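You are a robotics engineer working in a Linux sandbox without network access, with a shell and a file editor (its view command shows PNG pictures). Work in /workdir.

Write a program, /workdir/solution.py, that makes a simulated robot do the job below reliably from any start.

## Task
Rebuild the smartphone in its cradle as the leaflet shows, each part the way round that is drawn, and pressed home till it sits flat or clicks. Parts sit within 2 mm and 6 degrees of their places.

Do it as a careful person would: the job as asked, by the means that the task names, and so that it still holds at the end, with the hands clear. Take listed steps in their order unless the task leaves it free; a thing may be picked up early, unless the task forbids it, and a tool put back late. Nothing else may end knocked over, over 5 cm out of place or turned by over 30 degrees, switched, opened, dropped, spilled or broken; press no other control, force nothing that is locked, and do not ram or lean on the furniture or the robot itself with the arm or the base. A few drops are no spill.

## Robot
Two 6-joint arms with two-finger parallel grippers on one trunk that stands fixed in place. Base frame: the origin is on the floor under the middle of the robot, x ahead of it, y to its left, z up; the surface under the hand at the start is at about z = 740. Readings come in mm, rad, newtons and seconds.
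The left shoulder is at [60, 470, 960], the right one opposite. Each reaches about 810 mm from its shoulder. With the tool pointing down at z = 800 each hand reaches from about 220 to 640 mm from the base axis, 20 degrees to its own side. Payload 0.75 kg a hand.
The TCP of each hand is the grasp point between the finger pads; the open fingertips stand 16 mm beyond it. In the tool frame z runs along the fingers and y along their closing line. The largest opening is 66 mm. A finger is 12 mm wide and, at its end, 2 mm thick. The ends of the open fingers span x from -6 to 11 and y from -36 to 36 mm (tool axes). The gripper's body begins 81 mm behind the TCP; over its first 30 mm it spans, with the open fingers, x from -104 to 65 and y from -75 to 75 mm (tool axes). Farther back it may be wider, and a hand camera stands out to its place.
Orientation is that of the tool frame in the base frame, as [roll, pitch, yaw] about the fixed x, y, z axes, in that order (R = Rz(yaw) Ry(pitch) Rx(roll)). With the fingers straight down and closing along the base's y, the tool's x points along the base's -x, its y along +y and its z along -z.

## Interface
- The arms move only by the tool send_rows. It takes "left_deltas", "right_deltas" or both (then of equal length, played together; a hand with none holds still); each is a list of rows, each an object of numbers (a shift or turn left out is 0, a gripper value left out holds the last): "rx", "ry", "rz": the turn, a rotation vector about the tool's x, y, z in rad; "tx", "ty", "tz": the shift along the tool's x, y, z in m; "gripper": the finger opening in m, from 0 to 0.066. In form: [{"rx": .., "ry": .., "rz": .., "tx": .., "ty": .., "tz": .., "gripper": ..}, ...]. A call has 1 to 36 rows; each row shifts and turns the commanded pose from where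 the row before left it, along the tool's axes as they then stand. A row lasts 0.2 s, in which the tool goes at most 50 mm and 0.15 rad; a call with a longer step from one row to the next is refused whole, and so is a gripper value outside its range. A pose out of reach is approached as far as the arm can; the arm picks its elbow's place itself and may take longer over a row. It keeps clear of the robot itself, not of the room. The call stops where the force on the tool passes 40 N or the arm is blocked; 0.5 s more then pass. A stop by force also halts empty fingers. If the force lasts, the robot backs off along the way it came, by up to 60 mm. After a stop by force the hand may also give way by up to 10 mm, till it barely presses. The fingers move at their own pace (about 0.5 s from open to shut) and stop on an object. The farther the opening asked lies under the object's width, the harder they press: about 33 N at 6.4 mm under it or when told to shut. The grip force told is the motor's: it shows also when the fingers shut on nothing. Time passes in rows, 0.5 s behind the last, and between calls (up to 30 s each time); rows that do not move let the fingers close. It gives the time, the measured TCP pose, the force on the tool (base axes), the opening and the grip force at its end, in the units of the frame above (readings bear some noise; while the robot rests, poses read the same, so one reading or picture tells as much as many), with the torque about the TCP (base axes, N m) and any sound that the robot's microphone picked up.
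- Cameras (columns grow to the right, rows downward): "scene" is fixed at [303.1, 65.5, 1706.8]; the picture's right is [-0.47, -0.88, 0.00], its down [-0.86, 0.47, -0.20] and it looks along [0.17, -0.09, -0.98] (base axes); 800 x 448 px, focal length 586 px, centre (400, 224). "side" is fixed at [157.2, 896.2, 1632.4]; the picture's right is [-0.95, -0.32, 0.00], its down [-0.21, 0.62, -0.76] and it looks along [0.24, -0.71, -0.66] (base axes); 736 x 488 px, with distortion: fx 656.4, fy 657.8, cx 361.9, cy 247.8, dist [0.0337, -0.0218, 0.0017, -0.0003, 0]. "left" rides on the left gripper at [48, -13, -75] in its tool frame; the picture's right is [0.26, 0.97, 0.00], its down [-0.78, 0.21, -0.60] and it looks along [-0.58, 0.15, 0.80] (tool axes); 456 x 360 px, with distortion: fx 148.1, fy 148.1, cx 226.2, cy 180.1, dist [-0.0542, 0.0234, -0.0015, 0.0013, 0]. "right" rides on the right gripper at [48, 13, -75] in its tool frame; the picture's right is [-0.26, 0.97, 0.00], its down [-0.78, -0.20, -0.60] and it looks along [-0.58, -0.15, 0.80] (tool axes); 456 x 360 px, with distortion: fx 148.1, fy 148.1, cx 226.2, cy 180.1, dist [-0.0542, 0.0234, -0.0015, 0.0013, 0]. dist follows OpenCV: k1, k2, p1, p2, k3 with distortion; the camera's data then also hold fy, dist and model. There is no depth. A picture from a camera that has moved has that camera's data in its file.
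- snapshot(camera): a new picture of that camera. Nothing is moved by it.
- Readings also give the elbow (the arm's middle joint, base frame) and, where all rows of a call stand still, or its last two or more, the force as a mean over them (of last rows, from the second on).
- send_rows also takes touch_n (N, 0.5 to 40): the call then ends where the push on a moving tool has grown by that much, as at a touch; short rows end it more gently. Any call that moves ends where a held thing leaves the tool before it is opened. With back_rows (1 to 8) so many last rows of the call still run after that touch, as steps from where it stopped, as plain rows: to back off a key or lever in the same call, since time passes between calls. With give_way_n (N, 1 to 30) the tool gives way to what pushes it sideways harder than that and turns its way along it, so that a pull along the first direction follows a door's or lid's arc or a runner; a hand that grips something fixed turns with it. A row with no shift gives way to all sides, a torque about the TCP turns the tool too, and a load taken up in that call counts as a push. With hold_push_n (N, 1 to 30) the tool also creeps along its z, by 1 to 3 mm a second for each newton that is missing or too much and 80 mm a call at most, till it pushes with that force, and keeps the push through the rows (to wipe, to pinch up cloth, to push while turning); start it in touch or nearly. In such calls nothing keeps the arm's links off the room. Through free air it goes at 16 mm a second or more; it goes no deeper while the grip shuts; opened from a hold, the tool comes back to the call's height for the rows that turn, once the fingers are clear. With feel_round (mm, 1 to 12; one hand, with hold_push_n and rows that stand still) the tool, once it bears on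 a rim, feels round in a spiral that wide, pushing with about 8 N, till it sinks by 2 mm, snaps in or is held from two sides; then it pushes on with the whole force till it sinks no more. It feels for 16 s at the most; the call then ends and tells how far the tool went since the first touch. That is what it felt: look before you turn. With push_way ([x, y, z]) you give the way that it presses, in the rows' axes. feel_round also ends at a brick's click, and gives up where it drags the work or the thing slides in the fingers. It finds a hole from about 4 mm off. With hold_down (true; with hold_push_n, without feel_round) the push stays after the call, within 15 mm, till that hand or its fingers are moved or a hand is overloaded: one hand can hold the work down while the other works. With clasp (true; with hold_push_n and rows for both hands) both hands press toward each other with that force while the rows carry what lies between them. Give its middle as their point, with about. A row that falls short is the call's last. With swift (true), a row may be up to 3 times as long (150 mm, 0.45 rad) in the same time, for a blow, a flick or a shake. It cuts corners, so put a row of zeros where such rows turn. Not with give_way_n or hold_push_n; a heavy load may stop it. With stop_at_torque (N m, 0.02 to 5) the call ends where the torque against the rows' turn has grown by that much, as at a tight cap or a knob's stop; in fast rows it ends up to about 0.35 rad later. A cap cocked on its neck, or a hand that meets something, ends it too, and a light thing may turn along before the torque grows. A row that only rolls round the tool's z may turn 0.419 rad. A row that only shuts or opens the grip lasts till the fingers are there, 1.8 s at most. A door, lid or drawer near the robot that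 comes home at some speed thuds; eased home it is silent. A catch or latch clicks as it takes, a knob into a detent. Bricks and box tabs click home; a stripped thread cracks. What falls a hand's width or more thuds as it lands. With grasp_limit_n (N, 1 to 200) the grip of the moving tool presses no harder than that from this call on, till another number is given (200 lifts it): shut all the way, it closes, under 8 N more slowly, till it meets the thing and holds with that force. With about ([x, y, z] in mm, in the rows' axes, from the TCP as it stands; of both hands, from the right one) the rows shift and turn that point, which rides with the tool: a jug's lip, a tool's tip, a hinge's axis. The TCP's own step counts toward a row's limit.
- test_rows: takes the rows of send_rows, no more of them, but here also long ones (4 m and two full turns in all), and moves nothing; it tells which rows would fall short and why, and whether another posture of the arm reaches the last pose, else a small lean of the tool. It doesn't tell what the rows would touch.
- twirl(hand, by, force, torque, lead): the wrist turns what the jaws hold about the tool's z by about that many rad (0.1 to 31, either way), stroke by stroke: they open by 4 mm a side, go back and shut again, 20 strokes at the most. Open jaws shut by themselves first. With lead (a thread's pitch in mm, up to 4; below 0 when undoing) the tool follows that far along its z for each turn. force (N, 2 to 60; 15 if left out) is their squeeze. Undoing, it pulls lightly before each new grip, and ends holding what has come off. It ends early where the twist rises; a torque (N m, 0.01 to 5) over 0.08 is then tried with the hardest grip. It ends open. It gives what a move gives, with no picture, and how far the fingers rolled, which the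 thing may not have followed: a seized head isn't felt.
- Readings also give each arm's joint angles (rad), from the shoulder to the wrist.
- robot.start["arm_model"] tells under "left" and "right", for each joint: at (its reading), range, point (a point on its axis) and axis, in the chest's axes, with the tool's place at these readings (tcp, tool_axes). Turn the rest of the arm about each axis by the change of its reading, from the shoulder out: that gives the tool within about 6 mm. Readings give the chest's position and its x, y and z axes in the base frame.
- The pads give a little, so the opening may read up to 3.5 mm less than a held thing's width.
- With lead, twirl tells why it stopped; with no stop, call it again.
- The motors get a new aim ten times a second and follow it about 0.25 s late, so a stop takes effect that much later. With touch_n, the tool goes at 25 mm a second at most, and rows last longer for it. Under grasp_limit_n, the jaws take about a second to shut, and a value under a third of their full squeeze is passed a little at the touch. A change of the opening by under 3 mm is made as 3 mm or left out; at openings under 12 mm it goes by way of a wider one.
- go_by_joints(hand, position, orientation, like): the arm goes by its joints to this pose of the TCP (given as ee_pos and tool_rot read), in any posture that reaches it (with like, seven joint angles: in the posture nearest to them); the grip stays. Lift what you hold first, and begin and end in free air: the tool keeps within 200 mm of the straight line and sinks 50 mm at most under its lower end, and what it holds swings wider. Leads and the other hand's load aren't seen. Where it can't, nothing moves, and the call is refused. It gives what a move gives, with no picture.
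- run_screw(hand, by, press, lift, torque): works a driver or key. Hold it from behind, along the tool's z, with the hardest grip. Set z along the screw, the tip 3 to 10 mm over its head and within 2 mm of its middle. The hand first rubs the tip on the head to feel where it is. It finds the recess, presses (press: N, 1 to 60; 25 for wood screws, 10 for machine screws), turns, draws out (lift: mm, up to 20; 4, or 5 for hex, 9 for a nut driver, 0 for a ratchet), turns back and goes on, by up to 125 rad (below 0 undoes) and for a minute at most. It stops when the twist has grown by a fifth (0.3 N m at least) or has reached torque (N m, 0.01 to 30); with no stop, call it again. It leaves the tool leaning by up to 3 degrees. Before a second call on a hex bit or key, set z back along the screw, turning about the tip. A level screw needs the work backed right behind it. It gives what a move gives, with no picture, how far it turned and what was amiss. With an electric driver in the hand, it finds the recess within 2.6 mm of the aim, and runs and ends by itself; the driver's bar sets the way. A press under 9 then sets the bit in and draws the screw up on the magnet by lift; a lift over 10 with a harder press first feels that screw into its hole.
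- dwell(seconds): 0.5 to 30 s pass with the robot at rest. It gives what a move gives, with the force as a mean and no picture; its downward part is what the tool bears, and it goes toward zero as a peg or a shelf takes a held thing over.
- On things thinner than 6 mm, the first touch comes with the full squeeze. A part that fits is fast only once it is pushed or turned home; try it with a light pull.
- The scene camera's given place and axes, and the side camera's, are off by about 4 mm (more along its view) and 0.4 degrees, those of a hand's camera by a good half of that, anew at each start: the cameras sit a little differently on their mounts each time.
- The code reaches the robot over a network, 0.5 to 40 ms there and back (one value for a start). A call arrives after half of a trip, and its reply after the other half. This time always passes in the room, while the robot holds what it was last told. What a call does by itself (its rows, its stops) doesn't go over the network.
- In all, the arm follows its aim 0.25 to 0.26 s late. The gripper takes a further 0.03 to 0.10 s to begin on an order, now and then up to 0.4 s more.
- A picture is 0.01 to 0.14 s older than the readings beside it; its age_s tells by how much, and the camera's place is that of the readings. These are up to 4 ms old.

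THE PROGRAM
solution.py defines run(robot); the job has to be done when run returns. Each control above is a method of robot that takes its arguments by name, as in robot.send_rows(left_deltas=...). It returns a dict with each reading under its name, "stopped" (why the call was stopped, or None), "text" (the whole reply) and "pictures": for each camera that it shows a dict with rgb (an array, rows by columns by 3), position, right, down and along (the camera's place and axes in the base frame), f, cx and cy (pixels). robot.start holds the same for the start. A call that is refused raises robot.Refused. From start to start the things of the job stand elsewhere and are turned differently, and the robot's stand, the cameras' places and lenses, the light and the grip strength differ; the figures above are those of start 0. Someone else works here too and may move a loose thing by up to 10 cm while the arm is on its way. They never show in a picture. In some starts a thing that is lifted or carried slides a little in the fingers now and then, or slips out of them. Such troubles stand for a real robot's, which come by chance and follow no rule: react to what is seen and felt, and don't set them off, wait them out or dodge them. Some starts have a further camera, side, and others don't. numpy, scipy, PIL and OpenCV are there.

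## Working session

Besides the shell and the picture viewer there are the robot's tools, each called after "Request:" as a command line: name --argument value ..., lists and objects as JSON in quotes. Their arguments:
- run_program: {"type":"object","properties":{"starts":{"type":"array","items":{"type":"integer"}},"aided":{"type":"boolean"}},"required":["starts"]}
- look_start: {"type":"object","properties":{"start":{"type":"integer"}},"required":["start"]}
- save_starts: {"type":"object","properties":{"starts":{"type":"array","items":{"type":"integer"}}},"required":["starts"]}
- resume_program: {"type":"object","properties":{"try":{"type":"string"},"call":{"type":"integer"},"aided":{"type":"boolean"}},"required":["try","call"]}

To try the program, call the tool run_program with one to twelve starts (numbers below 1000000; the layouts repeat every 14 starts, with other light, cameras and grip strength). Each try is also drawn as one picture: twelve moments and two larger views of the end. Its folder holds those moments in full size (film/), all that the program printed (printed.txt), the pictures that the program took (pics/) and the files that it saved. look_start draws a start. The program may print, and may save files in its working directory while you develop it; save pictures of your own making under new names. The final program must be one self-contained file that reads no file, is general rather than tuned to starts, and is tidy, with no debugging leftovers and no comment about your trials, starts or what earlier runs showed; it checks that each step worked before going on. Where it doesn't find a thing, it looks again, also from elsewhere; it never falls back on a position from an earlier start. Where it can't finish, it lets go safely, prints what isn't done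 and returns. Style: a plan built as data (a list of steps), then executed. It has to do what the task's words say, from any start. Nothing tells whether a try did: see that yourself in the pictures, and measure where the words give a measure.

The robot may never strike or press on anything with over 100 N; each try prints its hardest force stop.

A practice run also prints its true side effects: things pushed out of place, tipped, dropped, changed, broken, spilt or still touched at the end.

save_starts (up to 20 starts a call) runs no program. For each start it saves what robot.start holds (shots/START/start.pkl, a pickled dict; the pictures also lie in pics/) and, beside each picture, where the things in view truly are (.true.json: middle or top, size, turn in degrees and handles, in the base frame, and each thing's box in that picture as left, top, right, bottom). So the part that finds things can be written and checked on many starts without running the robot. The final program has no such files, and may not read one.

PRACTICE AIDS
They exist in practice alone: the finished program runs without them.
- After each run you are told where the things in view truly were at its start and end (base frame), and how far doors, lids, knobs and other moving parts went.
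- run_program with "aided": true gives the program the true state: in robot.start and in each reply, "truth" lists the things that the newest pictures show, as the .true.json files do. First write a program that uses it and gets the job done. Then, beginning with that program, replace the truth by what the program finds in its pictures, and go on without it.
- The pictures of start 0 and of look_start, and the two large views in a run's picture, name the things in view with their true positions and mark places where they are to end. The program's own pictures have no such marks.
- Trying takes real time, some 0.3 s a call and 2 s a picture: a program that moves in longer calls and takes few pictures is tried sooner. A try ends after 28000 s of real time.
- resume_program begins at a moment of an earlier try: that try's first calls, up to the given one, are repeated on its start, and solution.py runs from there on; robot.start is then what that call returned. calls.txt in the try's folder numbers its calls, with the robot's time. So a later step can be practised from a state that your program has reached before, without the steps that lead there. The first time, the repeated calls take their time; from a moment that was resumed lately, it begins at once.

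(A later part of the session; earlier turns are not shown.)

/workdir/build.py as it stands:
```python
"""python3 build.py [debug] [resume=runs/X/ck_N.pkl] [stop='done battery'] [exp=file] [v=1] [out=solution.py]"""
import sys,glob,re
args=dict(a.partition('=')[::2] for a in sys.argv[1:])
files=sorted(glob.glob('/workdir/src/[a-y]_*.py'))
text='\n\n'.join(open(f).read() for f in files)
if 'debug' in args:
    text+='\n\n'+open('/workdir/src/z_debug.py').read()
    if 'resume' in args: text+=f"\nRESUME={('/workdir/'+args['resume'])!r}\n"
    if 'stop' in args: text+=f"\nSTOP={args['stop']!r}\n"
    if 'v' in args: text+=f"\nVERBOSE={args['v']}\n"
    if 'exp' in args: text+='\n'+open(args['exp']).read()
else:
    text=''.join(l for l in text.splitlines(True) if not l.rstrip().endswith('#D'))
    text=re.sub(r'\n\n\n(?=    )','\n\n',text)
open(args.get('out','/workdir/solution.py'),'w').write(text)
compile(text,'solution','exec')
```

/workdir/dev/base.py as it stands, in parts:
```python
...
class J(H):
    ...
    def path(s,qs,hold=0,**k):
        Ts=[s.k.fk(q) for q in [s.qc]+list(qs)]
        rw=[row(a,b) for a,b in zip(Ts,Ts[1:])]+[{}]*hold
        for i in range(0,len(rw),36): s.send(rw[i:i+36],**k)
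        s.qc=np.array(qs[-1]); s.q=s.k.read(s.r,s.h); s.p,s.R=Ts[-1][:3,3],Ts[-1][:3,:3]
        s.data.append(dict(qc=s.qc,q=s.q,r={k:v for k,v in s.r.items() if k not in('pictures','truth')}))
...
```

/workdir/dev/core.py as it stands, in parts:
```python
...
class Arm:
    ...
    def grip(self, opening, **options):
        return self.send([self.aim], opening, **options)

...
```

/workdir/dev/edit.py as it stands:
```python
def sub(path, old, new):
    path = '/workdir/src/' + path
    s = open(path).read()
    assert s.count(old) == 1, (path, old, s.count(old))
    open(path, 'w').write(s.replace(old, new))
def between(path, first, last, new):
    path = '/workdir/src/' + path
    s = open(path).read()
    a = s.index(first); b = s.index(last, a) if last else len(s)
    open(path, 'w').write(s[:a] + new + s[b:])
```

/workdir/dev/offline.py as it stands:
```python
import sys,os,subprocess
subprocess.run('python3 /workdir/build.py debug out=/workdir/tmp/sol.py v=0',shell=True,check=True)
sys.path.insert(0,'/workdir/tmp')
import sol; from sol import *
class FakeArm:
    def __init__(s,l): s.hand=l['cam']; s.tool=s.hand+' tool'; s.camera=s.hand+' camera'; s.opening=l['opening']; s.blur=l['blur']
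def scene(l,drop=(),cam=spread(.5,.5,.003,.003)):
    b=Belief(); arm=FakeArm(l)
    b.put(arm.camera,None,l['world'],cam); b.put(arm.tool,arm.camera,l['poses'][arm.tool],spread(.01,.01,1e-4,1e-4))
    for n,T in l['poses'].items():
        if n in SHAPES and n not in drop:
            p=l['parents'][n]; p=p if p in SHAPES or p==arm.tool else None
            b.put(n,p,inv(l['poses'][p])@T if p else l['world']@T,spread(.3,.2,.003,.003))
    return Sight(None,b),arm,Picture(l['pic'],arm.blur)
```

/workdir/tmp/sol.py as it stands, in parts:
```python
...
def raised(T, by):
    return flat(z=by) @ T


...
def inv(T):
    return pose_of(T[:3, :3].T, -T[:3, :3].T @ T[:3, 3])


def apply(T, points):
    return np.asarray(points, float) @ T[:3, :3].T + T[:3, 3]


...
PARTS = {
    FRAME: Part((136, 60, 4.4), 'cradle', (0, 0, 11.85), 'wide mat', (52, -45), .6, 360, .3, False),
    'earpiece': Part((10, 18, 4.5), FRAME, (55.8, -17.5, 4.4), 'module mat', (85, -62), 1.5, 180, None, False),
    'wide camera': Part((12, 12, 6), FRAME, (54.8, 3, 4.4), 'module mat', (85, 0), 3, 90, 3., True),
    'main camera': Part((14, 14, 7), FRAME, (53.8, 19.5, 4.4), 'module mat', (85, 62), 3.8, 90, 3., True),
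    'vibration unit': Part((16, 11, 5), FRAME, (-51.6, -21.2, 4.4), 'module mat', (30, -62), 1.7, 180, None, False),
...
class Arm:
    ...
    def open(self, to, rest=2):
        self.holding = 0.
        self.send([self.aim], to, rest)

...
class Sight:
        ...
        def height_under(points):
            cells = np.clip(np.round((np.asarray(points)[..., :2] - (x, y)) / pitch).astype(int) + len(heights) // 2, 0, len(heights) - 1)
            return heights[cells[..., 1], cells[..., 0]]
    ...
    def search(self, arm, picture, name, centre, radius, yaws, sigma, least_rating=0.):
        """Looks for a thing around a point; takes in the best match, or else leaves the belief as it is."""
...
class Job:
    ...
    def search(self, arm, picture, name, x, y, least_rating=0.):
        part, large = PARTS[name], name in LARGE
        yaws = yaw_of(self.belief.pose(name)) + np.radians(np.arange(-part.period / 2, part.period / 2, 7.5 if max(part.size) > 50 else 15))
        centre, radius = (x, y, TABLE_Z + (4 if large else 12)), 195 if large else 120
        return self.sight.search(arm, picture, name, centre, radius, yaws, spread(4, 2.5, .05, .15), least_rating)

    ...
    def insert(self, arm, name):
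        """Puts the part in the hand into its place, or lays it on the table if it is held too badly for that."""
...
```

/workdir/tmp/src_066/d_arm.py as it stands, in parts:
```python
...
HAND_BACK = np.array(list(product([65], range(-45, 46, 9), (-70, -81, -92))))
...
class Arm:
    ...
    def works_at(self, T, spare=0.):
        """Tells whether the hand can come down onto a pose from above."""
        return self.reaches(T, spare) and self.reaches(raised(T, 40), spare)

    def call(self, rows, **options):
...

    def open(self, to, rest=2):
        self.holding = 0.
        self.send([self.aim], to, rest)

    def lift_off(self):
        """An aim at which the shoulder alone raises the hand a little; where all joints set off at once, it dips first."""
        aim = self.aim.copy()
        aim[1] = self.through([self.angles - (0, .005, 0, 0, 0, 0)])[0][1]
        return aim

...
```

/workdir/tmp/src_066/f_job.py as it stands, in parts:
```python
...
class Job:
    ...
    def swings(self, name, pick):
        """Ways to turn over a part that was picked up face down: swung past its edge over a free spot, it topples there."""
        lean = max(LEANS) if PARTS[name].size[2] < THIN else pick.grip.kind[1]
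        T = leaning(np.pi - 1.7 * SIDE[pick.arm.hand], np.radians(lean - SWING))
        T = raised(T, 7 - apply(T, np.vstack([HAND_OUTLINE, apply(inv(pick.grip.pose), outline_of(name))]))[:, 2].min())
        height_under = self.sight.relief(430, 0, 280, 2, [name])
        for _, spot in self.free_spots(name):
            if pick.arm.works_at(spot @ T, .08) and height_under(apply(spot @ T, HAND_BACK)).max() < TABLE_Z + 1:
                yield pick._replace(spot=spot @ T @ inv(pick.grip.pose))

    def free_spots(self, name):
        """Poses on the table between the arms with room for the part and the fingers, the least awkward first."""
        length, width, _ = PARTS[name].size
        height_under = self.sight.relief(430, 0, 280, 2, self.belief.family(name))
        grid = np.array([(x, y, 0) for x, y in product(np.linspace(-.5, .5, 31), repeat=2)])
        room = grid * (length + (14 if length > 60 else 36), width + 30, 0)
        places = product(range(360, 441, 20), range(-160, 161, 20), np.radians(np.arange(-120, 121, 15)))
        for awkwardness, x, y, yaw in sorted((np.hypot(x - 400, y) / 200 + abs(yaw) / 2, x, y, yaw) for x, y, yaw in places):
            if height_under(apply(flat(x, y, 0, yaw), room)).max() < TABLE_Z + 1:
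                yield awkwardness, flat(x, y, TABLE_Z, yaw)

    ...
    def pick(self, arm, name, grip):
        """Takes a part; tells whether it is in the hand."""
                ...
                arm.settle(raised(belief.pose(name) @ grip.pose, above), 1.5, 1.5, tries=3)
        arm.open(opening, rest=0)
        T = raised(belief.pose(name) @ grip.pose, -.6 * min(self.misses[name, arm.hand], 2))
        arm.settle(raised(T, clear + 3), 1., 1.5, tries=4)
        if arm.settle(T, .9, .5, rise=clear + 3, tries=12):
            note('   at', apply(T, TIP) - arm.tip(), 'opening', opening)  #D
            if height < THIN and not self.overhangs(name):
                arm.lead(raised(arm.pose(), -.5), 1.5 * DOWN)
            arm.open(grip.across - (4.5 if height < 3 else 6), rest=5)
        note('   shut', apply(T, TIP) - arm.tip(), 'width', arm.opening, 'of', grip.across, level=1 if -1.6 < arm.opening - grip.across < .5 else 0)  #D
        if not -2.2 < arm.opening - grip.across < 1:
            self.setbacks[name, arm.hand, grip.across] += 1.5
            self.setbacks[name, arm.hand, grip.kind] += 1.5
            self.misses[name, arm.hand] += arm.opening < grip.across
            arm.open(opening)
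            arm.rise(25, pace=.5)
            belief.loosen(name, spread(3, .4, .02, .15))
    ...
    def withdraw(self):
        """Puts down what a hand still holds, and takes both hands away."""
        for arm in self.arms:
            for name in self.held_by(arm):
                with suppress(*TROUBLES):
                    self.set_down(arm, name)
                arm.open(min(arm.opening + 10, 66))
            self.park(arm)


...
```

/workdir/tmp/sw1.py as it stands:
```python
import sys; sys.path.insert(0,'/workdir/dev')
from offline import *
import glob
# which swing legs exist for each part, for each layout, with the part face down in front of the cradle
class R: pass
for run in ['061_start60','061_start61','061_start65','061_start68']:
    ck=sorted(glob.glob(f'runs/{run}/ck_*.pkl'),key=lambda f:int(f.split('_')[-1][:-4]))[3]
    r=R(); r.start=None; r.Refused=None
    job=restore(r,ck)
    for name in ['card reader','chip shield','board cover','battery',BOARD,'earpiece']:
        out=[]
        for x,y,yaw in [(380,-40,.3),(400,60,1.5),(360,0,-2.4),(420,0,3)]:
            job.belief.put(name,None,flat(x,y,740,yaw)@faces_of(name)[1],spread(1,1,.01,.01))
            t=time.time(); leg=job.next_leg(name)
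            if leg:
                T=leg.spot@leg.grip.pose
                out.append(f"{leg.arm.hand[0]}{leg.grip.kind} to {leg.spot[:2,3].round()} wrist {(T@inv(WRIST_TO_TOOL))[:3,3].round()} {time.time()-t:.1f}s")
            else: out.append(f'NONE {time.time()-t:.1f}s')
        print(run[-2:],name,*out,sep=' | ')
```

```bash
cd /workdir && cat > tmp/pk2.py <<'EOF'
import sys; sys.path.insert(0,'/workdir/dev')
from offline import *
import glob,re,collections
allm=[]
for d in sorted(sum((glob.glob(f'runs/{p}_*') for p in sys.argv[1:]),[])):
    try: L=pickle.load(open(d+'/log.pkl','rb'))
    except Exception: continue
    by=collections.defaultdict(list)
    for a,b,c in zip(L,L[1:],L[2:]):
        for n,p in b['parents'].items():
            if n in PARTS and (p or '').endswith('tool') and not (a['parents'][n] or '').endswith('tool') and c['parents'][n]==p:
                by[p].append((inv(c['poses'][p])@c['poses'][n])[1,3])
    print(d[5:],*['%s n=%d mean %.2f sd %.2f |'%(p[0],len(v),np.mean(v),np.std(v)) for p,v in sorted(by.items())])
EOF
python3 tmp/pk2.py 061 068; python3 - <<'EOF'
import re,glob,numpy as np
v=[]
for f in glob.glob('/workdir/runs/06[18]_*/trace.txt'):
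    prev=None
    for l in open(f):
        m=re.search(r'   at \[(.*?)\]',l)
        if m: prev=np.array(m.group(1).split(),float)
        m=re.search(r'shut \[(.*?)\]',l)
        if m and prev is not None: v.append(np.r_[prev,np.array(m.group(1).split(),float)-prev]); prev=None
v=np.array(v); print(len(v),'at mean',v.mean(0).round(2),'sd',v.std(0).round(2),'max',np.abs(v).max(0))
EOF
```

```text
061_start60 l n=5 mean -0.22 sd 0.14 | r n=11 mean -0.08 sd 0.25 |
061_start61 r n=14 mean -0.16 sd 0.12 |
061_start62 l n=10 mean -0.02 sd 0.18 | r n=4 mean -0.04 sd 0.09 |
061_start63 l n=10 mean -0.05 sd 0.13 | r n=10 mean -0.04 sd 0.13 |
061_start64 r n=14 mean -0.09 sd 0.14 |
061_start65 l n=13 mean 0.11 sd 0.22 | r n=1 mean -0.33 sd 0.00 |
061_start66 l n=10 mean -0.01 sd 0.09 | r n=4 mean -0.15 sd 0.13 |
061_start67 l n=10 mean -0.02 sd 0.14 | r n=4 mean -0.08 sd 0.13 |
061_start68 l n=10 mean 0.01 sd 0.07 | r n=4 mean 0.05 sd 0.04 |
061_start69 l n=28 mean -0.01 sd 0.08 | r n=3 mean 0.03 sd 0.14 |
068_start70 l n=11 mean -0.04 sd 0.16 | r n=10 mean -0.05 sd 0.05 |
232 at mean [ 0.04  0.04  0.   -0.39  0.06 -0.06] sd [0.45 0.44 0.33 0.55 0.78 0.35] max [1.13 1.26 1.06 2.78 2.52 1.23]
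```

```bash
cd /workdir && cat > tmp/ed.py <<'EOF'
from edit import *
between('d_arm.py', "    def open(self, to, rest=2):", "    def lift_off", '''    def open(self, to, rest=1):
        """Moves the fingers in small steps; at their own pace they would flick light parts away."""
        self.holding, to = 0., np.clip(to, 0, 66)
        stops = np.linspace(self.opening, to, max(int(abs(to - self.opening) / 3.1), 1) + 1)[1:]
        self.call([{'gripper': float(min(opening / 1000, .066))} for opening in stops] + [{}] * rest)

''')
sub('f_job.py', "arm.open(grip.across - (4.5 if height < 3 else 6), rest=5)", "arm.open(grip.across - (4.5 if height < 3 else 6), rest=3)")
between('f_job.py', "        for _, spot in self.free_spots(name):\n            if pick.arm.works_at(spot @ T, .08)", "    def free_spots", '''        for lift, (_, spot) in product((0, 10), self.free_spots(name)):
            if pick.arm.works_at(spot @ T, .08) and height_under(apply(spot @ T, HAND_BACK)).max() < TABLE_Z + 1 + lift:
                yield pick._replace(spot=raised(spot, lift) @ T @ inv(pick.grip.pose))

''')
sub('f_job.py', "arm.open(min(arm.opening + 10, 66))", "arm.open(arm.opening + 10)")
EOF
PYTHONPATH=dev python3 tmp/ed.py && python3 tmp/sw1.py | cut -c1-200 | grep -E "battery|reader" ; python3 build.py debug v=-1
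```

```text
60 | card reader | l(3, 36) to [400. -41.] wrist [426. 163. 844.] 0.3s | l(2, 36) to [400. -41.] wrist [426. 163. 844.] 0.6s | l(0, 36) to [400. -41.] wrist [426. 163. 844.] 0.6s | l(1, 36) to [400. -
60 | battery | l(3, 44) to [360.  38.] wrist [385. 231. 873.] 0.2s | l(2, 44) to [360.  38.] wrist [385. 231. 874.] 0.2s | l(0, 44) to [360.  38.] wrist [385. 231. 874.] 0.2s | l(1, 44) to [360.  38.]
61 | card reader | l(3, 36) to [400. -61.] wrist [426. 143. 844.] 0.3s | l(2, 36) to [400. -61.] wrist [426. 143. 844.] 0.2s | l(0, 36) to [400. -61.] wrist [426. 143. 844.] 0.2s | l(1, 36) to [400. -
61 | battery | l(3, 44) to [400. -82.] wrist [425. 111. 873.] 0.3s | l(2, 44) to [400. -82.] wrist [425. 111. 874.] 0.2s | l(0, 44) to [400. -82.] wrist [425. 111. 874.] 0.2s | l(1, 44) to [400. -82.]
65 | card reader | l(3, 44) to [380.  38.] wrist [405. 231. 856.] 0.5s | l(2, 36) to [380.  39.] wrist [406. 243. 844.] 0.3s | r(3, 36) to [380. 121.] wrist [406. -83. 844.] 0.3s | l(1, 44) to [380.  
65 | battery | l(3, 44) to [360.  58.] wrist [385. 251. 873.] 0.3s | l(2, 44) to [360.  58.] wrist [385. 251. 874.] 0.3s | r(2, 44) to [400. 102.] wrist [425. -91. 874.] 0.3s | l(1, 44) to [360.  58.]
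68 | card reader | l(3, 44) to [400.  18.] wrist [425. 211. 856.] 0.3s | l(2, 36) to [400.  19.] wrist [426. 223. 844.] 0.3s | l(0, 36) to [400.  19.] wrist [426. 223. 844.] 0.2s | l(1, 36) to [400.  
68 | battery | l(3, 44) to [360.  38.] wrist [385. 231. 863.] 0.2s | l(2, 44) to [360.  38.] wrist [385. 231. 864.] 0.2s | r(2, 44) to [380. 142.] wrist [355. -51. 864.] 0.2s | l(1, 44) to [360.  38.]
```

Request:
run_program --starts '[72,73,74,75,76,77,78,79,80,81,82,83]' --aided true

```text
start 72: the program ran to its end; ended at 1196 s after 732 calls; force stops 0; side effects: none; picture: runs/074_start72/film.png
truly, at the start (base frame, mm): screen frame middle [552.0, 103.0, 756.0], turned -78.0 degrees; earpiece middle [548.0, -359.0, 755.0], turned -104.0 degrees; loudspeaker middle [526.0, -225.0, 756.0], turned -104.0 degrees; vibration unit middle [495.0, -345.0, 756.0], turned -104.0 degrees; main board middle [418.0, 75.0, 755.0], turned -78.0 degrees; flat battery pack middle [400.0, 163.0, 756.0], turned -78.0 degrees; main camera middle [579.0, -239.0, 756.0], turned -104.0 degrees; wide camera middle [564.0, -299.0, 756.0], turned -104.0 degrees; charging socket block middle [510.0, -285.0, 756.0], turned -104.0 degrees; chip shield middle [466.0, -238.0, 754.0], turned -104.0 degrees; card reader middle [448.0, -306.0, 754.0], turned -104.0 degrees; board cover middle [413.0, -214.0, 754.0], turned -104.0 degrees; speaker cover middle [391.0, -301.0, 754.0], turned -104.0 degrees; back cover middle [525.0, 219.0, 750.0], turned -93.0 degrees; module mat middle [481.0, -278.0, 746.0], turned -104.0 degrees; wide parts mat middle [492.0, 136.0, 746.0], turned -78.0 degrees
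truly, at the end (base frame, mm): screen frame middle [540.0, -55.0, 761.0], turned -90.0 degrees; earpiece middle [596.0, -72.0, 764.0], turned -90.0 degrees; loudspeaker middle [488.0, -39.0, 765.0], turned -90.0 degrees; vibration unit middle [488.0, -76.0, 765.0], turned -90.0 degrees; main board middle [572.0, -54.0, 764.0], turned -90.0 degrees; flat battery pack middle [529.0, -55.0, 765.0], turned -90.0 degrees; main camera middle [594.0, -35.0, 766.0], turned -91.0 degrees; wide camera middle [595.0, -52.0, 765.0], turned -91.0 degrees; charging socket block middle [489.0, -60.0, 765.0], turned -90.0 degrees; chip shield middle [572.0, -43.0, 766.0], turned -90.0 degrees; card reader middle [572.0, -68.0, 766.0], turned -91.0 degrees; board cover middle [572.0, -55.0, 768.0], turned -90.0 degrees; speaker cover middle [489.0, -55.0, 768.0], turned -90.0 degrees; back cover middle [540.0, -55.0, 766.0], turned -90.0 degrees; module mat middle [481.0, -278.0, 746.0], turned -104.0 degrees; top cap middle [444.0, 505.0, 751.0], turned -90.0 degrees
FINISHED
END calls 732 pictures 169 cpu 138

start 73: the program ran to its end; ended at 2752 s after 1694 calls; force stops 0; side effects: none; picture: runs/074_start73/film.png
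truly, at the start (base frame, mm): screen frame middle [569.0, 210.0, 756.0], turned -80.0 degrees; earpiece middle [604.0, -277.0, 755.0], turned -97.0 degrees; loudspeaker middle [564.0, -147.0, 756.0], turned -97.0 degrees; vibration unit middle [549.0, -270.0, 756.0], turned -97.0 degrees; main board middle [435.0, 186.0, 755.0], turned -80.0 degrees; flat battery pack middle [419.0, 274.0, 756.0], turned -80.0 degrees; main camera middle [619.0, -154.0, 756.0], turned -97.0 degrees; wide camera middle [611.0, -215.0, 756.0], turned -97.0 degrees; charging socket block middle [557.0, -209.0, 756.0], turned -97.0 degrees; chip shield middle [506.0, -167.0, 754.0], turned -97.0 degrees; card reader middle [498.0, -237.0, 754.0], turned -97.0 degrees; board cover middle [451.0, -150.0, 754.0], turned -97.0 degrees; speaker cover middle [440.0, -240.0, 754.0], turned -97.0 degrees; back cover middle [595.0, 355.0, 748.0], turned 80.0 degrees; module mat middle [527.0, -205.0, 746.0], turned -97.0 degrees; wide plug middle [355.0, -458.0, 744.0], turned -90.0 degrees
truly, at the end (base frame, mm): screen frame middle [540.0, 45.0, 761.0], turned -90.0 degrees; earpiece middle [596.0, 27.0, 764.0], turned -90.0 degrees; loudspeaker middle [488.0, 60.0, 765.0], turned -90.0 degrees; vibration unit middle [488.0, 24.0, 765.0], turned -90.0 degrees; main board middle [572.0, 45.0, 764.0], turned -90.0 degrees; flat battery pack middle [529.0, 45.0, 765.0], turned -90.0 degrees; main camera middle [594.0, 65.0, 766.0], turned -89.0 degrees; wide camera middle [595.0, 48.0, 765.0], turned -91.0 degrees; charging socket block middle [489.0, 39.0, 765.0], turned -90.0 degrees; chip shield middle [572.0, 56.0, 766.0], turned -87.0 degrees; card reader middle [572.0, 31.0,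 766.0], turned -92.0 degrees; board cover middle [572.0, 45.0, 768.0], turned -89.0 degrees; speaker cover middle [489.0, 45.0, 768.0], turned -91.0 degrees; back cover middle [540.0, 45.0, 766.0], turned -90.0 degrees; wide plug middle [355.0, -458.0, 744.0], turned -90.0 degrees; wide parts mat middle [510.0, 245.0, 746.0], turned -80.0 degrees
FINISHED
END calls 1694 pictures 346 cpu 288

start 74: the program ran to its end; ended at 1070 s after 642 calls; force stops 0; side effects: none; picture: runs/074_start74/film.png
truly, at the start (base frame, mm): screen frame middle [570.0, 149.0, 756.0], turned -84.0 degrees; earpiece middle [553.0, -305.0, 755.0], turned -104.0 degrees; loudspeaker middle [530.0, -172.0, 756.0], turned -104.0 degrees; vibration unit middle [500.0, -292.0, 756.0], turned -104.0 degrees; main board middle [434.0, 136.0, 755.0], turned -84.0 degrees; flat battery pack middle [425.0, 225.0, 756.0], turned -84.0 degrees; main camera middle [583.0, -185.0, 756.0], turned -104.0 degrees; wide camera middle [568.0, -245.0, 756.0], turned -104.0 degrees; charging socket block middle [515.0, -232.0, 756.0], turned -104.0 degrees; chip shield middle [470.0, -184.0, 754.0], turned -104.0 degrees; card reader middle [453.0, -252.0, 754.0], turned -104.0 degrees; board cover middle [417.0, -161.0, 754.0], turned -104.0 degrees; speaker cover middle [395.0, -248.0, 754.0], turned -104.0 degrees; back cover middle [534.0, 320.0, 748.0], turned 64.0 degrees; wide parts mat middle [514.0, 189.0, 746.0], turned -84.0 degrees; module mat middle [486.0, -224.0, 746.0], turned -104.0 degrees
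truly, at the end (base frame, mm): screen frame middle [540.0, -5.0, 761.0], turned -90.0 degrees; earpiece middle [596.0, -23.0, 764.0], turned -90.0 degrees; loudspeaker middle [488.0, 10.0, 765.0], turned -90.0 degrees; vibration unit middle [488.0, -27.0, 765.0], turned -90.0 degrees; main board middle [572.0, -6.0, 764.0], turned -90.0 degrees; flat battery pack middle [528.0, -5.0, 765.0], turned -90.0 degrees; main camera middle [594.0, 14.0, 766.0], turned -90.0 degrees; wide camera middle [595.0, -2.0, 765.0], turned -91.0 degrees; charging socket block middle [488.0, -11.0, 765.0], turned -91.0 degrees; chip shield middle [572.0, 6.0, 766.0], turned -91.0 degrees; card reader middle [572.0, -20.0, 766.0], turned -90.0 degrees; board cover middle [572.0, -5.0, 768.0], turned -91.0 degrees; speaker cover middle [488.0, -5.0, 768.0], turned -91.0 degrees; back cover middle [540.0, -5.0, 766.0], turned -90.0 degrees; wide plug middle [354.0, -508.0, 744.0], turned -90.0 degrees; module mat middle [486.0, -224.0, 746.0], turned -104.0 degrees
FINISHED
END calls 642 pictures 169 cpu 157

start 75: the program ran to its end; ended at 1114 s after 675 calls; force stops 0; side effects: none; picture: runs/074_start75/film.png
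truly, at the start (base frame, mm): screen frame middle [545.0, 153.0, 756.0], turned -80.0 degrees; earpiece middle [625.0, -315.0, 755.0], turned -86.0 degrees; loudspeaker middle [562.0, -195.0, 756.0], turned -86.0 degrees; vibration unit middle [570.0, -318.0, 756.0], turned -86.0 degrees; main board middle [410.0, 129.0, 755.0], turned -80.0 degrees; flat battery pack middle [394.0, 217.0, 756.0], turned -80.0 degrees; main camera middle [616.0, -191.0, 756.0], turned -86.0 degrees; wide camera middle [621.0, -253.0, 756.0], turned -86.0 degrees; charging socket block middle [566.0, -257.0, 756.0], turned -86.0 degrees; chip shield middle [509.0, -226.0, 754.0], turned -86.0 degrees; card reader middle [514.0, -295.0, 754.0], turned -86.0 degrees; board cover middle [451.0, -220.0, 754.0], turned -86.0 degrees; speaker cover middle [457.0, -309.0, 754.0], turned -86.0 degrees; back cover middle [559.0, 280.0, 750.0], turned 121.0 degrees; wide parts mat middle [485.0, 188.0, 746.0], turned -80.0 degrees; module mat middle [536.0, -259.0, 746.0], turned -86.0 degrees
truly, at the end (base frame, mm): screen frame middle [540.0, -55.0, 761.0], turned -90.0 degrees; earpiece middle [596.0, -72.0, 764.0], turned -90.0 degrees; loudspeaker middle [488.0, -39.0, 765.0], turned -90.0 degrees; vibration unit middle [488.0, -76.0, 765.0], turned -90.0 degrees; main board middle [572.0, -55.0, 764.0], turned -90.0 degrees; flat battery pack middle [528.0, -55.0, 765.0], turned -90.0 degrees; main camera middle [594.0, -35.0, 766.0], turned -90.0 degrees; wide camera middle [595.0, -52.0, 765.0], turned -91.0 degrees; charging socket block middle [488.0, -60.0, 765.0], turned -91.0 degrees; chip shield middle [572.0, -43.0, 766.0], turned -90.0 degrees; card reader middle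 [572.0, -69.0, 766.0], turned -91.0 degrees; board cover middle [572.0, -55.0, 768.0], turned -90.0 degrees; speaker cover middle [488.0, -55.0, 768.0], turned -91.0 degrees; back cover middle [540.0, -55.0, 766.0], turned -90.0 degrees; power button middle [385.0, 470.0, 754.0], turned -90.0 degrees; top cap middle [444.0, 505.0, 751.0], turned -90.0 degrees
FINISHED
END calls 675 pictures 172 cpu 145

start 76: the program ran to its end; ended at 1254 s after 729 calls; force stops 0; side effects: none; picture: runs/074_start76/film.png
truly, at the start (base frame, mm): screen frame middle [540.0, 188.0, 756.0], turned -101.0 degrees; earpiece middle [575.0, -265.0, 755.0], turned -100.0 degrees; loudspeaker middle [542.0, -134.0, 756.0], turned -100.0 degrees; vibration unit middle [521.0, -256.0, 756.0], turned -100.0 degrees; main board middle [405.0, 215.0, 755.0], turned -101.0 degrees; flat battery pack middle [423.0, 303.0, 756.0], turned -101.0 degrees; main camera middle [596.0, -143.0, 756.0], turned -100.0 degrees; wide camera middle [585.0, -204.0, 756.0], turned -100.0 degrees; charging socket block middle [531.0, -195.0, 756.0], turned -100.0 degrees; chip shield middle [483.0, -151.0, 754.0], turned -100.0 degrees; card reader middle [471.0, -220.0, 754.0], turned -100.0 degrees; board cover middle [428.0, -131.0, 754.0], turned -100.0 degrees; speaker cover middle [413.0, -220.0, 754.0], turned -100.0 degrees; back cover middle [523.0, 305.0, 750.0], turned -15.0 degrees; module mat middle [501.0, -190.0, 746.0], turned -100.0 degrees; wide parts mat middle [498.0, 242.0, 746.0], turned -101.0 degrees
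truly, at the end (base frame, mm): screen frame middle [540.0, 45.0, 761.0], turned -90.0 degrees; earpiece middle [596.0, 27.0, 764.0], turned -90.0 degrees; loudspeaker middle [488.0, 60.0, 765.0], turned -90.0 degrees; vibration unit middle [488.0, 23.0, 765.0], turned -90.0 degrees; main board middle [572.0, 44.0, 764.0], turned -90.0 degrees; flat battery pack middle [529.0, 45.0, 765.0], turned -90.0 degrees; main camera middle [594.0, 64.0, 766.0], turned -90.0 degrees; wide camera middle [595.0, 48.0, 765.0], turned -91.0 degrees; charging socket block middle [489.0, 39.0, 765.0], turned -90.0 degrees; chip shield middle [572.0, 56.0, 766.0], turned -90.0 degrees; card reader middle [572.0, 30.0, 766.0], turned -91.0 degrees; board cover middle [572.0, 45.0, 768.0], turned -90.0 degrees; speaker cover middle [489.0, 45.0, 768.0], turned -89.0 degrees; back cover middle [540.0, 45.0, 766.0], turned -90.0 degrees; wide plug middle [354.0, -458.0, 744.0], turned -90.0 degrees; wide parts mat middle [498.0, 242.0, 746.0], turned -101.0 degrees
FINISHED
END calls 729 pictures 179 cpu 140

start 77: the program ran to its end; ended at 1224 s after 730 calls; force stops 0; side effects: none; picture: runs/074_start77/film.png
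truly, at the start (base frame, mm): screen frame middle [565.0, 200.0, 756.0], turned -94.0 degrees; earpiece middle [579.0, -274.0, 755.0], turned -95.0 degrees; loudspeaker middle [535.0, -146.0, 756.0], turned -95.0 degrees; vibration unit middle [524.0, -270.0, 756.0], turned -95.0 degrees; main board middle [429.0, 211.0, 755.0], turned -94.0 degrees; flat battery pack middle [436.0, 300.0, 756.0], turned -94.0 degrees; main camera middle [590.0, -151.0, 756.0], turned -95.0 degrees; wide camera middle [584.0, -213.0, 756.0], turned -95.0 degrees; charging socket block middle [529.0, -208.0, 756.0], turned -95.0 degrees; chip shield middle [478.0, -168.0, 754.0], turned -95.0 degrees; card reader middle [472.0, -238.0, 754.0], turned -95.0 degrees; board cover middle [422.0, -153.0, 754.0], turned -95.0 degrees; speaker cover middle [414.0, -243.0, 754.0], turned -95.0 degrees; back cover middle [496.0, 121.0, 750.0], turned -102.0 degrees; module mat middle [500.0, -205.0, 746.0], turned -95.0 degrees; wide plug middle [354.0, -458.0, 744.0], turned -90.0 degrees
truly, at the end (base frame, mm): screen frame middle [540.0, 45.0, 761.0], turned -90.0 degrees; earpiece middle [596.0, 27.0, 764.0], turned -90.0 degrees; loudspeaker middle [489.0, 60.0, 765.0], turned -90.0 degrees; vibration unit middle [489.0, 23.0, 765.0], turned -90.0 degrees; main board middle [572.0, 45.0, 764.0], turned -90.0 degrees; flat battery pack middle [529.0, 45.0, 765.0], turned -90.0 degrees; main camera middle [594.0, 64.0, 766.0], turned -90.0 degrees; wide camera middle [595.0, 48.0, 765.0], turned -91.0 degrees; charging socket block middle [489.0, 39.0, 765.0], turned -90.0 degrees; chip shield middle [572.0, 56.0, 766.0], turned -93.0 degrees; card reader middle [572.0, 31.0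, 766.0], turned -91.0 degrees; board cover middle [572.0, 45.0, 768.0], turned -90.0 degrees; speaker cover middle [489.0, 45.0, 768.0], turned -89.0 degrees; back cover middle [540.0, 45.0, 766.0], turned -90.0 degrees; wide plug middle [354.0, -458.0, 744.0], turned -90.0 degrees; wide parts mat middle [517.0, 249.0, 746.0], turned -94.0 degrees
FINISHED
END calls 730 pictures 191 cpu 152

start 78: the program ran to its end; ended at 1215 s after 720 calls; force stops 0; side effects: none; picture: runs/074_start78/film.png
truly, at the start (base frame, mm): screen frame middle [553.0, 155.0, 756.0], turned -75.0 degrees; earpiece middle [607.0, -311.0, 755.0], turned -93.0 degrees; loudspeaker middle [559.0, -184.0, 756.0], turned -93.0 degrees; vibration unit middle [553.0, -308.0, 756.0], turned -93.0 degrees; main board middle [421.0, 120.0, 755.0], turned -75.0 degrees; flat battery pack middle [398.0, 207.0, 756.0], turned -75.0 degrees; main camera middle [614.0, -187.0, 756.0], turned -93.0 degrees; wide camera middle [611.0, -249.0, 756.0], turned -93.0 degrees; charging socket block middle [556.0, -246.0, 756.0], turned -93.0 degrees; chip shield middle [503.0, -208.0, 754.0], turned -93.0 degrees; card reader middle [499.0, -278.0, 754.0], turned -93.0 degrees; board cover middle [446.0, -195.0, 754.0], turned -93.0 degrees; speaker cover middle [442.0, -285.0, 754.0], turned -93.0 degrees; back cover middle [510.0, 272.0, 750.0], turned 53.0 degrees; wide plug middle [354.0, -558.0, 744.0], turned -90.0 degrees; module mat middle [526.0, -244.0, 746.0], turned -93.0 degrees
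truly, at the end (base frame, mm): screen frame middle [540.0, -55.0, 761.0], turned -90.0 degrees; earpiece middle [596.0, -72.0, 764.0], turned -90.0 degrees; loudspeaker middle [488.0, -39.0, 765.0], turned -89.0 degrees; vibration unit middle [488.0, -76.0, 765.0], turned -90.0 degrees; main board middle [572.0, -55.0, 764.0], turned -90.0 degrees; flat battery pack middle [528.0, -55.0, 765.0], turned -90.0 degrees; main camera middle [594.0, -35.0, 766.0], turned -91.0 degrees; wide camera middle [595.0, -52.0, 765.0], turned -91.0 degrees; charging socket block middle [488.0, -60.0, 765.0], turned -91.0 degrees; chip shield middle [572.0, -43.0, 766.0], turned -91.0 degrees; card reader middle [572.0, -69.0, 766.0], turned -90.0 degrees; board cover middle [572.0, -55.0, 768.0], turned -90.0 degrees; speaker cover middle [488.0, -55.0, 768.0], turned -91.0 degrees; back cover middle [540.0, -55.0, 766.0], turned -90.0 degrees; top cap middle [444.0, 505.0, 751.0], turned -90.0 degrees; module mat middle [526.0, -244.0, 746.0], turned -93.0 degrees
FINISHED
END calls 720 pictures 172 cpu 140

start 79: the program ran to its end; ended at 1332 s after 798 calls; force stops 0; side effects: none; picture: runs/074_start79/film.png
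truly, at the start (base frame, mm): screen frame middle [531.0, 227.0, 756.0], turned -88.0 degrees; earpiece middle [579.0, -154.0, 755.0], turned -87.0 degrees; loudspeaker middle [518.0, -33.0, 756.0], turned -87.0 degrees; vibration unit middle [524.0, -157.0, 756.0], turned -87.0 degrees; main board middle [394.0, 222.0, 755.0], turned -88.0 degrees; flat battery pack middle [391.0, 312.0, 756.0], turned -88.0 degrees; main camera middle [573.0, -30.0, 756.0], turned -87.0 degrees; wide camera middle [576.0, -92.0, 756.0], turned -87.0 degrees; charging socket block middle [521.0, -95.0, 756.0], turned -87.0 degrees; chip shield middle [464.0, -63.0, 754.0], turned -87.0 degrees; card reader middle [468.0, -133.0, 754.0], turned -87.0 degrees; board cover middle [407.0, -56.0, 754.0], turned -87.0 degrees; speaker cover middle [412.0, -146.0, 754.0], turned -87.0 degrees; back cover middle [514.0, 391.0, 749.0], turned -15.0 degrees; module mat middle [491.0, -96.0, 746.0], turned -87.0 degrees; wide parts mat middle [477.0, 270.0, 746.0], turned -88.0 degrees
truly, at the end (base frame, mm): screen frame middle [540.0, 95.0, 761.0], turned -90.0 degrees; earpiece middle [596.0, 77.0, 764.0], turned -90.0 degrees; loudspeaker middle [489.0, 110.0, 765.0], turned -90.0 degrees; vibration unit middle [489.0, 74.0, 765.0], turned -90.0 degrees; main board middle [572.0, 95.0, 764.0], turned -90.0 degrees; flat battery pack middle [529.0, 94.0, 765.0], turned -90.0 degrees; main camera middle [594.0, 114.0, 766.0], turned -90.0 degrees; wide camera middle [595.0, 98.0, 765.0], turned -91.0 degrees; charging socket block middle [489.0, 89.0, 765.0], turned -90.0 degrees; chip shield middle [572.0, 106.0, 766.0], turned -92.0 degrees; card reader middle [572.0, 81.0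, 766.0], turned -90.0 degrees; board cover middle [572.0, 95.0, 768.0], turned -90.0 degrees; speaker cover middle [489.0, 95.0, 768.0], turned -90.0 degrees; back cover middle [540.0, 95.0, 766.0], turned -90.0 degrees; wide plug middle [354.0, -408.0, 744.0], turned -90.0 degrees; wide parts mat middle [477.0, 270.0, 746.0], turned -88.0 degrees
FINISHED
END calls 798 pictures 192 cpu 168

start 80: the program ran to its end; ended at 1281 s after 756 calls; force stops 0; side effects: none; picture: runs/074_start80/film.png
truly, at the start (base frame, mm): screen frame middle [550.0, 207.0, 756.0], turned -69.0 degrees; earpiece middle [535.0, -189.0, 755.0], turned -98.0 degrees; loudspeaker middle [499.0, -58.0, 756.0], turned -98.0 degrees; vibration unit middle [481.0, -181.0, 756.0], turned -98.0 degrees; main board middle [421.0, 159.0, 755.0], turned -69.0 degrees; flat battery pack middle [390.0, 244.0, 756.0], turned -69.0 degrees; main camera middle [553.0, -66.0, 756.0], turned -98.0 degrees; wide camera middle [544.0, -128.0, 756.0], turned -98.0 degrees; charging socket block middle [490.0, -120.0, 756.0], turned -98.0 degrees; chip shield middle [440.0, -77.0, 754.0], turned -98.0 degrees; card reader middle [430.0, -146.0, 754.0], turned -98.0 degrees; board cover middle [385.0, -59.0, 754.0], turned -98.0 degrees; speaker cover middle [373.0, -148.0, 754.0], turned -98.0 degrees; back cover middle [519.0, 349.0, 750.0], turned -104.0 degrees; module mat middle [460.0, -115.0, 746.0], turned -98.0 degrees; wide parts mat middle [485.0, 231.0, 746.0], turned -69.0 degrees
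truly, at the end (base frame, mm): screen frame middle [540.0, 45.0, 761.0], turned -90.0 degrees; earpiece middle [596.0, 27.0, 764.0], turned -90.0 degrees; loudspeaker middle [488.0, 60.0, 765.0], turned -90.0 degrees; vibration unit middle [489.0, 23.0, 765.0], turned -90.0 degrees; main board middle [572.0, 45.0, 764.0], turned -90.0 degrees; flat battery pack middle [528.0, 45.0, 765.0], turned -90.0 degrees; main camera middle [594.0, 64.0, 766.0], turned -89.0 degrees; wide camera middle [595.0, 48.0, 765.0], turned -91.0 degrees; charging socket block middle [488.0, 39.0, 765.0], turned -90.0 degrees; chip shield middle [572.0, 56.0, 766.0], turned -91.0 degrees; card reader middle [572.0, 31.0, 766.0], turned -90.0 degrees; board cover middle [572.0, 45.0, 768.0], turned -90.0 degrees; speaker cover middle [488.0, 45.0, 768.0], turned -91.0 degrees; back cover middle [540.0, 45.0, 766.0], turned -90.0 degrees; wide plug middle [354.0, -458.0, 744.0], turned -90.0 degrees; wide parts mat middle [485.0, 231.0, 746.0], turned -69.0 degrees
FINISHED
END calls 756 pictures 182 cpu 151

start 81: the program ran to its end; ended at 1353 s after 789 calls; force stops 0; side effects: none; picture: runs/074_start81/film.png
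truly, at the start (base frame, mm): screen frame middle [533.0, 211.0, 756.0], turned -79.0 degrees; earpiece middle [618.0, -237.0, 755.0], turned -80.0 degrees; loudspeaker middle [542.0, -124.0, 756.0], turned -80.0 degrees; vibration unit middle [564.0, -246.0, 756.0], turned -80.0 degrees; main board middle [398.0, 185.0, 755.0], turned -79.0 degrees; flat battery pack middle [381.0, 274.0, 756.0], turned -79.0 degrees; main camera middle [596.0, -115.0, 756.0], turned -80.0 degrees; wide camera middle [607.0, -176.0, 756.0], turned -80.0 degrees; charging socket block middle [553.0, -185.0, 756.0], turned -80.0 degrees; chip shield middle [493.0, -161.0, 754.0], turned -80.0 degrees; card reader middle [505.0, -230.0, 754.0], turned -80.0 degrees; board cover middle [435.0, -161.0, 754.0], turned -80.0 degrees; speaker cover middle [451.0, -250.0, 754.0], turned -80.0 degrees; back cover middle [471.0, 386.0, 748.0], turned 10.0 degrees; module mat middle [523.0, -191.0, 746.0], turned -80.0 degrees; wide parts mat middle [473.0, 245.0, 746.0], turned -79.0 degrees
truly, at the end (base frame, mm): screen frame middle [540.0, 45.0, 761.0], turned -90.0 degrees; earpiece middle [596.0, 27.0, 764.0], turned -90.0 degrees; loudspeaker middle [488.0, 61.0, 765.0], turned -90.0 degrees; vibration unit middle [488.0, 24.0, 765.0], turned -90.0 degrees; main board middle [572.0, 45.0, 764.0], turned -90.0 degrees; flat battery pack middle [529.0, 45.0, 765.0], turned -90.0 degrees; main camera middle [594.0, 65.0, 766.0], turned -90.0 degrees; wide camera middle [595.0, 48.0, 765.0], turned -89.0 degrees; charging socket block middle [488.0, 39.0, 765.0], turned -91.0 degrees; chip shield middle [572.0, 56.0, 766.0], turned -92.0 degrees; card reader middle [572.0, 31.0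, 766.0], turned -91.0 degrees; board cover middle [572.0, 45.0, 768.0], turned -90.0 degrees; speaker cover middle [488.0, 45.0, 768.0], turned -90.0 degrees; back cover middle [540.0, 45.0, 766.0], turned -90.0 degrees; wide plug middle [354.0, -458.0, 744.0], turned -90.0 degrees; wide parts mat middle [473.0, 245.0, 746.0], turned -79.0 degrees
FINISHED
END calls 789 pictures 180 cpu 145

start 82: the program ran to its end; ended at 1396 s after 802 calls; force stops 0; side effects: none; picture: runs/074_start82/film.png
truly, at the start (base frame, mm): screen frame middle [522.0, 228.0, 756.0], turned -100.0 degrees; earpiece middle [538.0, -220.0, 755.0], turned -104.0 degrees; loudspeaker middle [515.0, -86.0, 756.0], turned -104.0 degrees; vibration unit middle [484.0, -206.0, 756.0], turned -104.0 degrees; main board middle [387.0, 252.0, 755.0], turned -100.0 degrees; flat battery pack middle [403.0, 340.0, 756.0], turned -100.0 degrees; main camera middle [568.0, -100.0, 756.0], turned -104.0 degrees; wide camera middle [553.0, -160.0, 756.0], turned -104.0 degrees; charging socket block middle [500.0, -146.0, 756.0], turned -104.0 degrees; chip shield middle [455.0, -99.0, 754.0], turned -104.0 degrees; card reader middle [438.0, -167.0, 754.0], turned -104.0 degrees; board cover middle [402.0, -75.0, 754.0], turned -104.0 degrees; speaker cover middle [380.0, -162.0, 754.0], turned -104.0 degrees; back cover middle [548.0, 383.0, 749.0], turned -79.0 degrees; wide parts mat middle [479.0, 281.0, 746.0], turned -100.0 degrees; module mat middle [470.0, -139.0, 746.0], turned -104.0 degrees
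truly, at the end (base frame, mm): screen frame middle [540.0, 45.0, 761.0], turned -90.0 degrees; earpiece middle [596.0, 27.0, 764.0], turned -90.0 degrees; loudspeaker middle [489.0, 60.0, 765.0], turned -90.0 degrees; vibration unit middle [489.0, 24.0, 765.0], turned -90.0 degrees; main board middle [572.0, 45.0, 764.0], turned -90.0 degrees; flat battery pack middle [529.0, 45.0, 765.0], turned -90.0 degrees; main camera middle [594.0, 65.0, 766.0], turned -90.0 degrees; wide camera middle [595.0, 48.0, 765.0], turned -91.0 degrees; charging socket block middle [489.0, 39.0, 765.0], turned -90.0 degrees; chip shield middle [572.0, 57.0, 766.0], turned -91.0 degrees; card reader middle [572.0, 31.0, 766.0], turned -90.0 degrees; board cover middle [572.0, 45.0, 768.0], turned -90.0 degrees; speaker cover middle [489.0, 45.0, 768.0], turned -90.0 degrees; back cover middle [540.0, 45.0, 766.0], turned -90.0 degrees; wide plug middle [355.0, -458.0, 744.0], turned -90.0 degrees; wide parts mat middle [479.0, 281.0, 746.0], turned -100.0 degrees
FINISHED
END calls 802 pictures 186 cpu 155

start 83: the program ran to its end; ended at 1437 s after 814 calls; force stops 0; side effects: none; picture: runs/074_start83/film.png
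truly, at the start (base frame, mm): screen frame middle [551.0, 244.0, 756.0], turned -99.0 degrees; earpiece middle [559.0, -238.0, 755.0], turned -93.0 degrees; loudspeaker middle [510.0, -112.0, 756.0], turned -93.0 degrees; vibration unit middle [504.0, -236.0, 756.0], turned -93.0 degrees; main board middle [416.0, 266.0, 755.0], turned -99.0 degrees; flat battery pack middle [430.0, 355.0, 756.0], turned -99.0 degrees; main camera middle [565.0, -114.0, 756.0], turned -93.0 degrees; wide camera middle [562.0, -176.0, 756.0], turned -93.0 degrees; charging socket block middle [507.0, -174.0, 756.0], turned -93.0 degrees; chip shield middle [454.0, -136.0, 754.0], turned -93.0 degrees; card reader middle [451.0, -206.0, 754.0], turned -93.0 degrees; board cover middle [397.0, -124.0, 754.0], turned -93.0 degrees; speaker cover middle [393.0, -213.0, 754.0], turned -93.0 degrees; back cover middle [603.0, 405.0, 748.0], turned 37.0 degrees; module mat middle [477.0, -172.0, 746.0], turned -93.0 degrees; wide plug middle [354.0, -458.0, 744.0], turned -90.0 degrees
truly, at the end (base frame, mm): screen frame middle [540.0, 45.0, 761.0], turned -90.0 degrees; earpiece middle [596.0, 27.0, 764.0], turned -90.0 degrees; loudspeaker middle [488.0, 61.0, 765.0], turned -91.0 degrees; vibration unit middle [488.0, 24.0, 765.0], turned -89.0 degrees; flat battery pack middle [529.0, 45.0, 765.0], turned -90.0 degrees; main camera middle [594.0, 65.0, 766.0], turned -91.0 degrees; wide camera middle [595.0, 48.0, 765.0], turned -91.0 degrees; charging socket block middle [489.0, 39.0, 765.0], turned -90.0 degrees; chip shield middle [572.0, 57.0, 766.0], turned -91.0 degrees; card reader middle [572.0, 31.0, 766.0], turned -90.0 degrees; board cover middle [572.0, 45.0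, 768.0], turned -90.0 degrees; speaker cover middle [489.0, 45.0, 768.0], turned -90.0 degrees; back cover middle [540.0, 45.0, 766.0], turned -90.0 degrees; wide plug middle [354.0, -458.0, 744.0], turned -90.0 degrees; wide parts mat middle [507.0, 297.0, 746.0], turned -99.0 degrees; charging lead middle [266.0, -511.0, 742.0]
FINISHED
END calls 814 pictures 187 cpu 155
```

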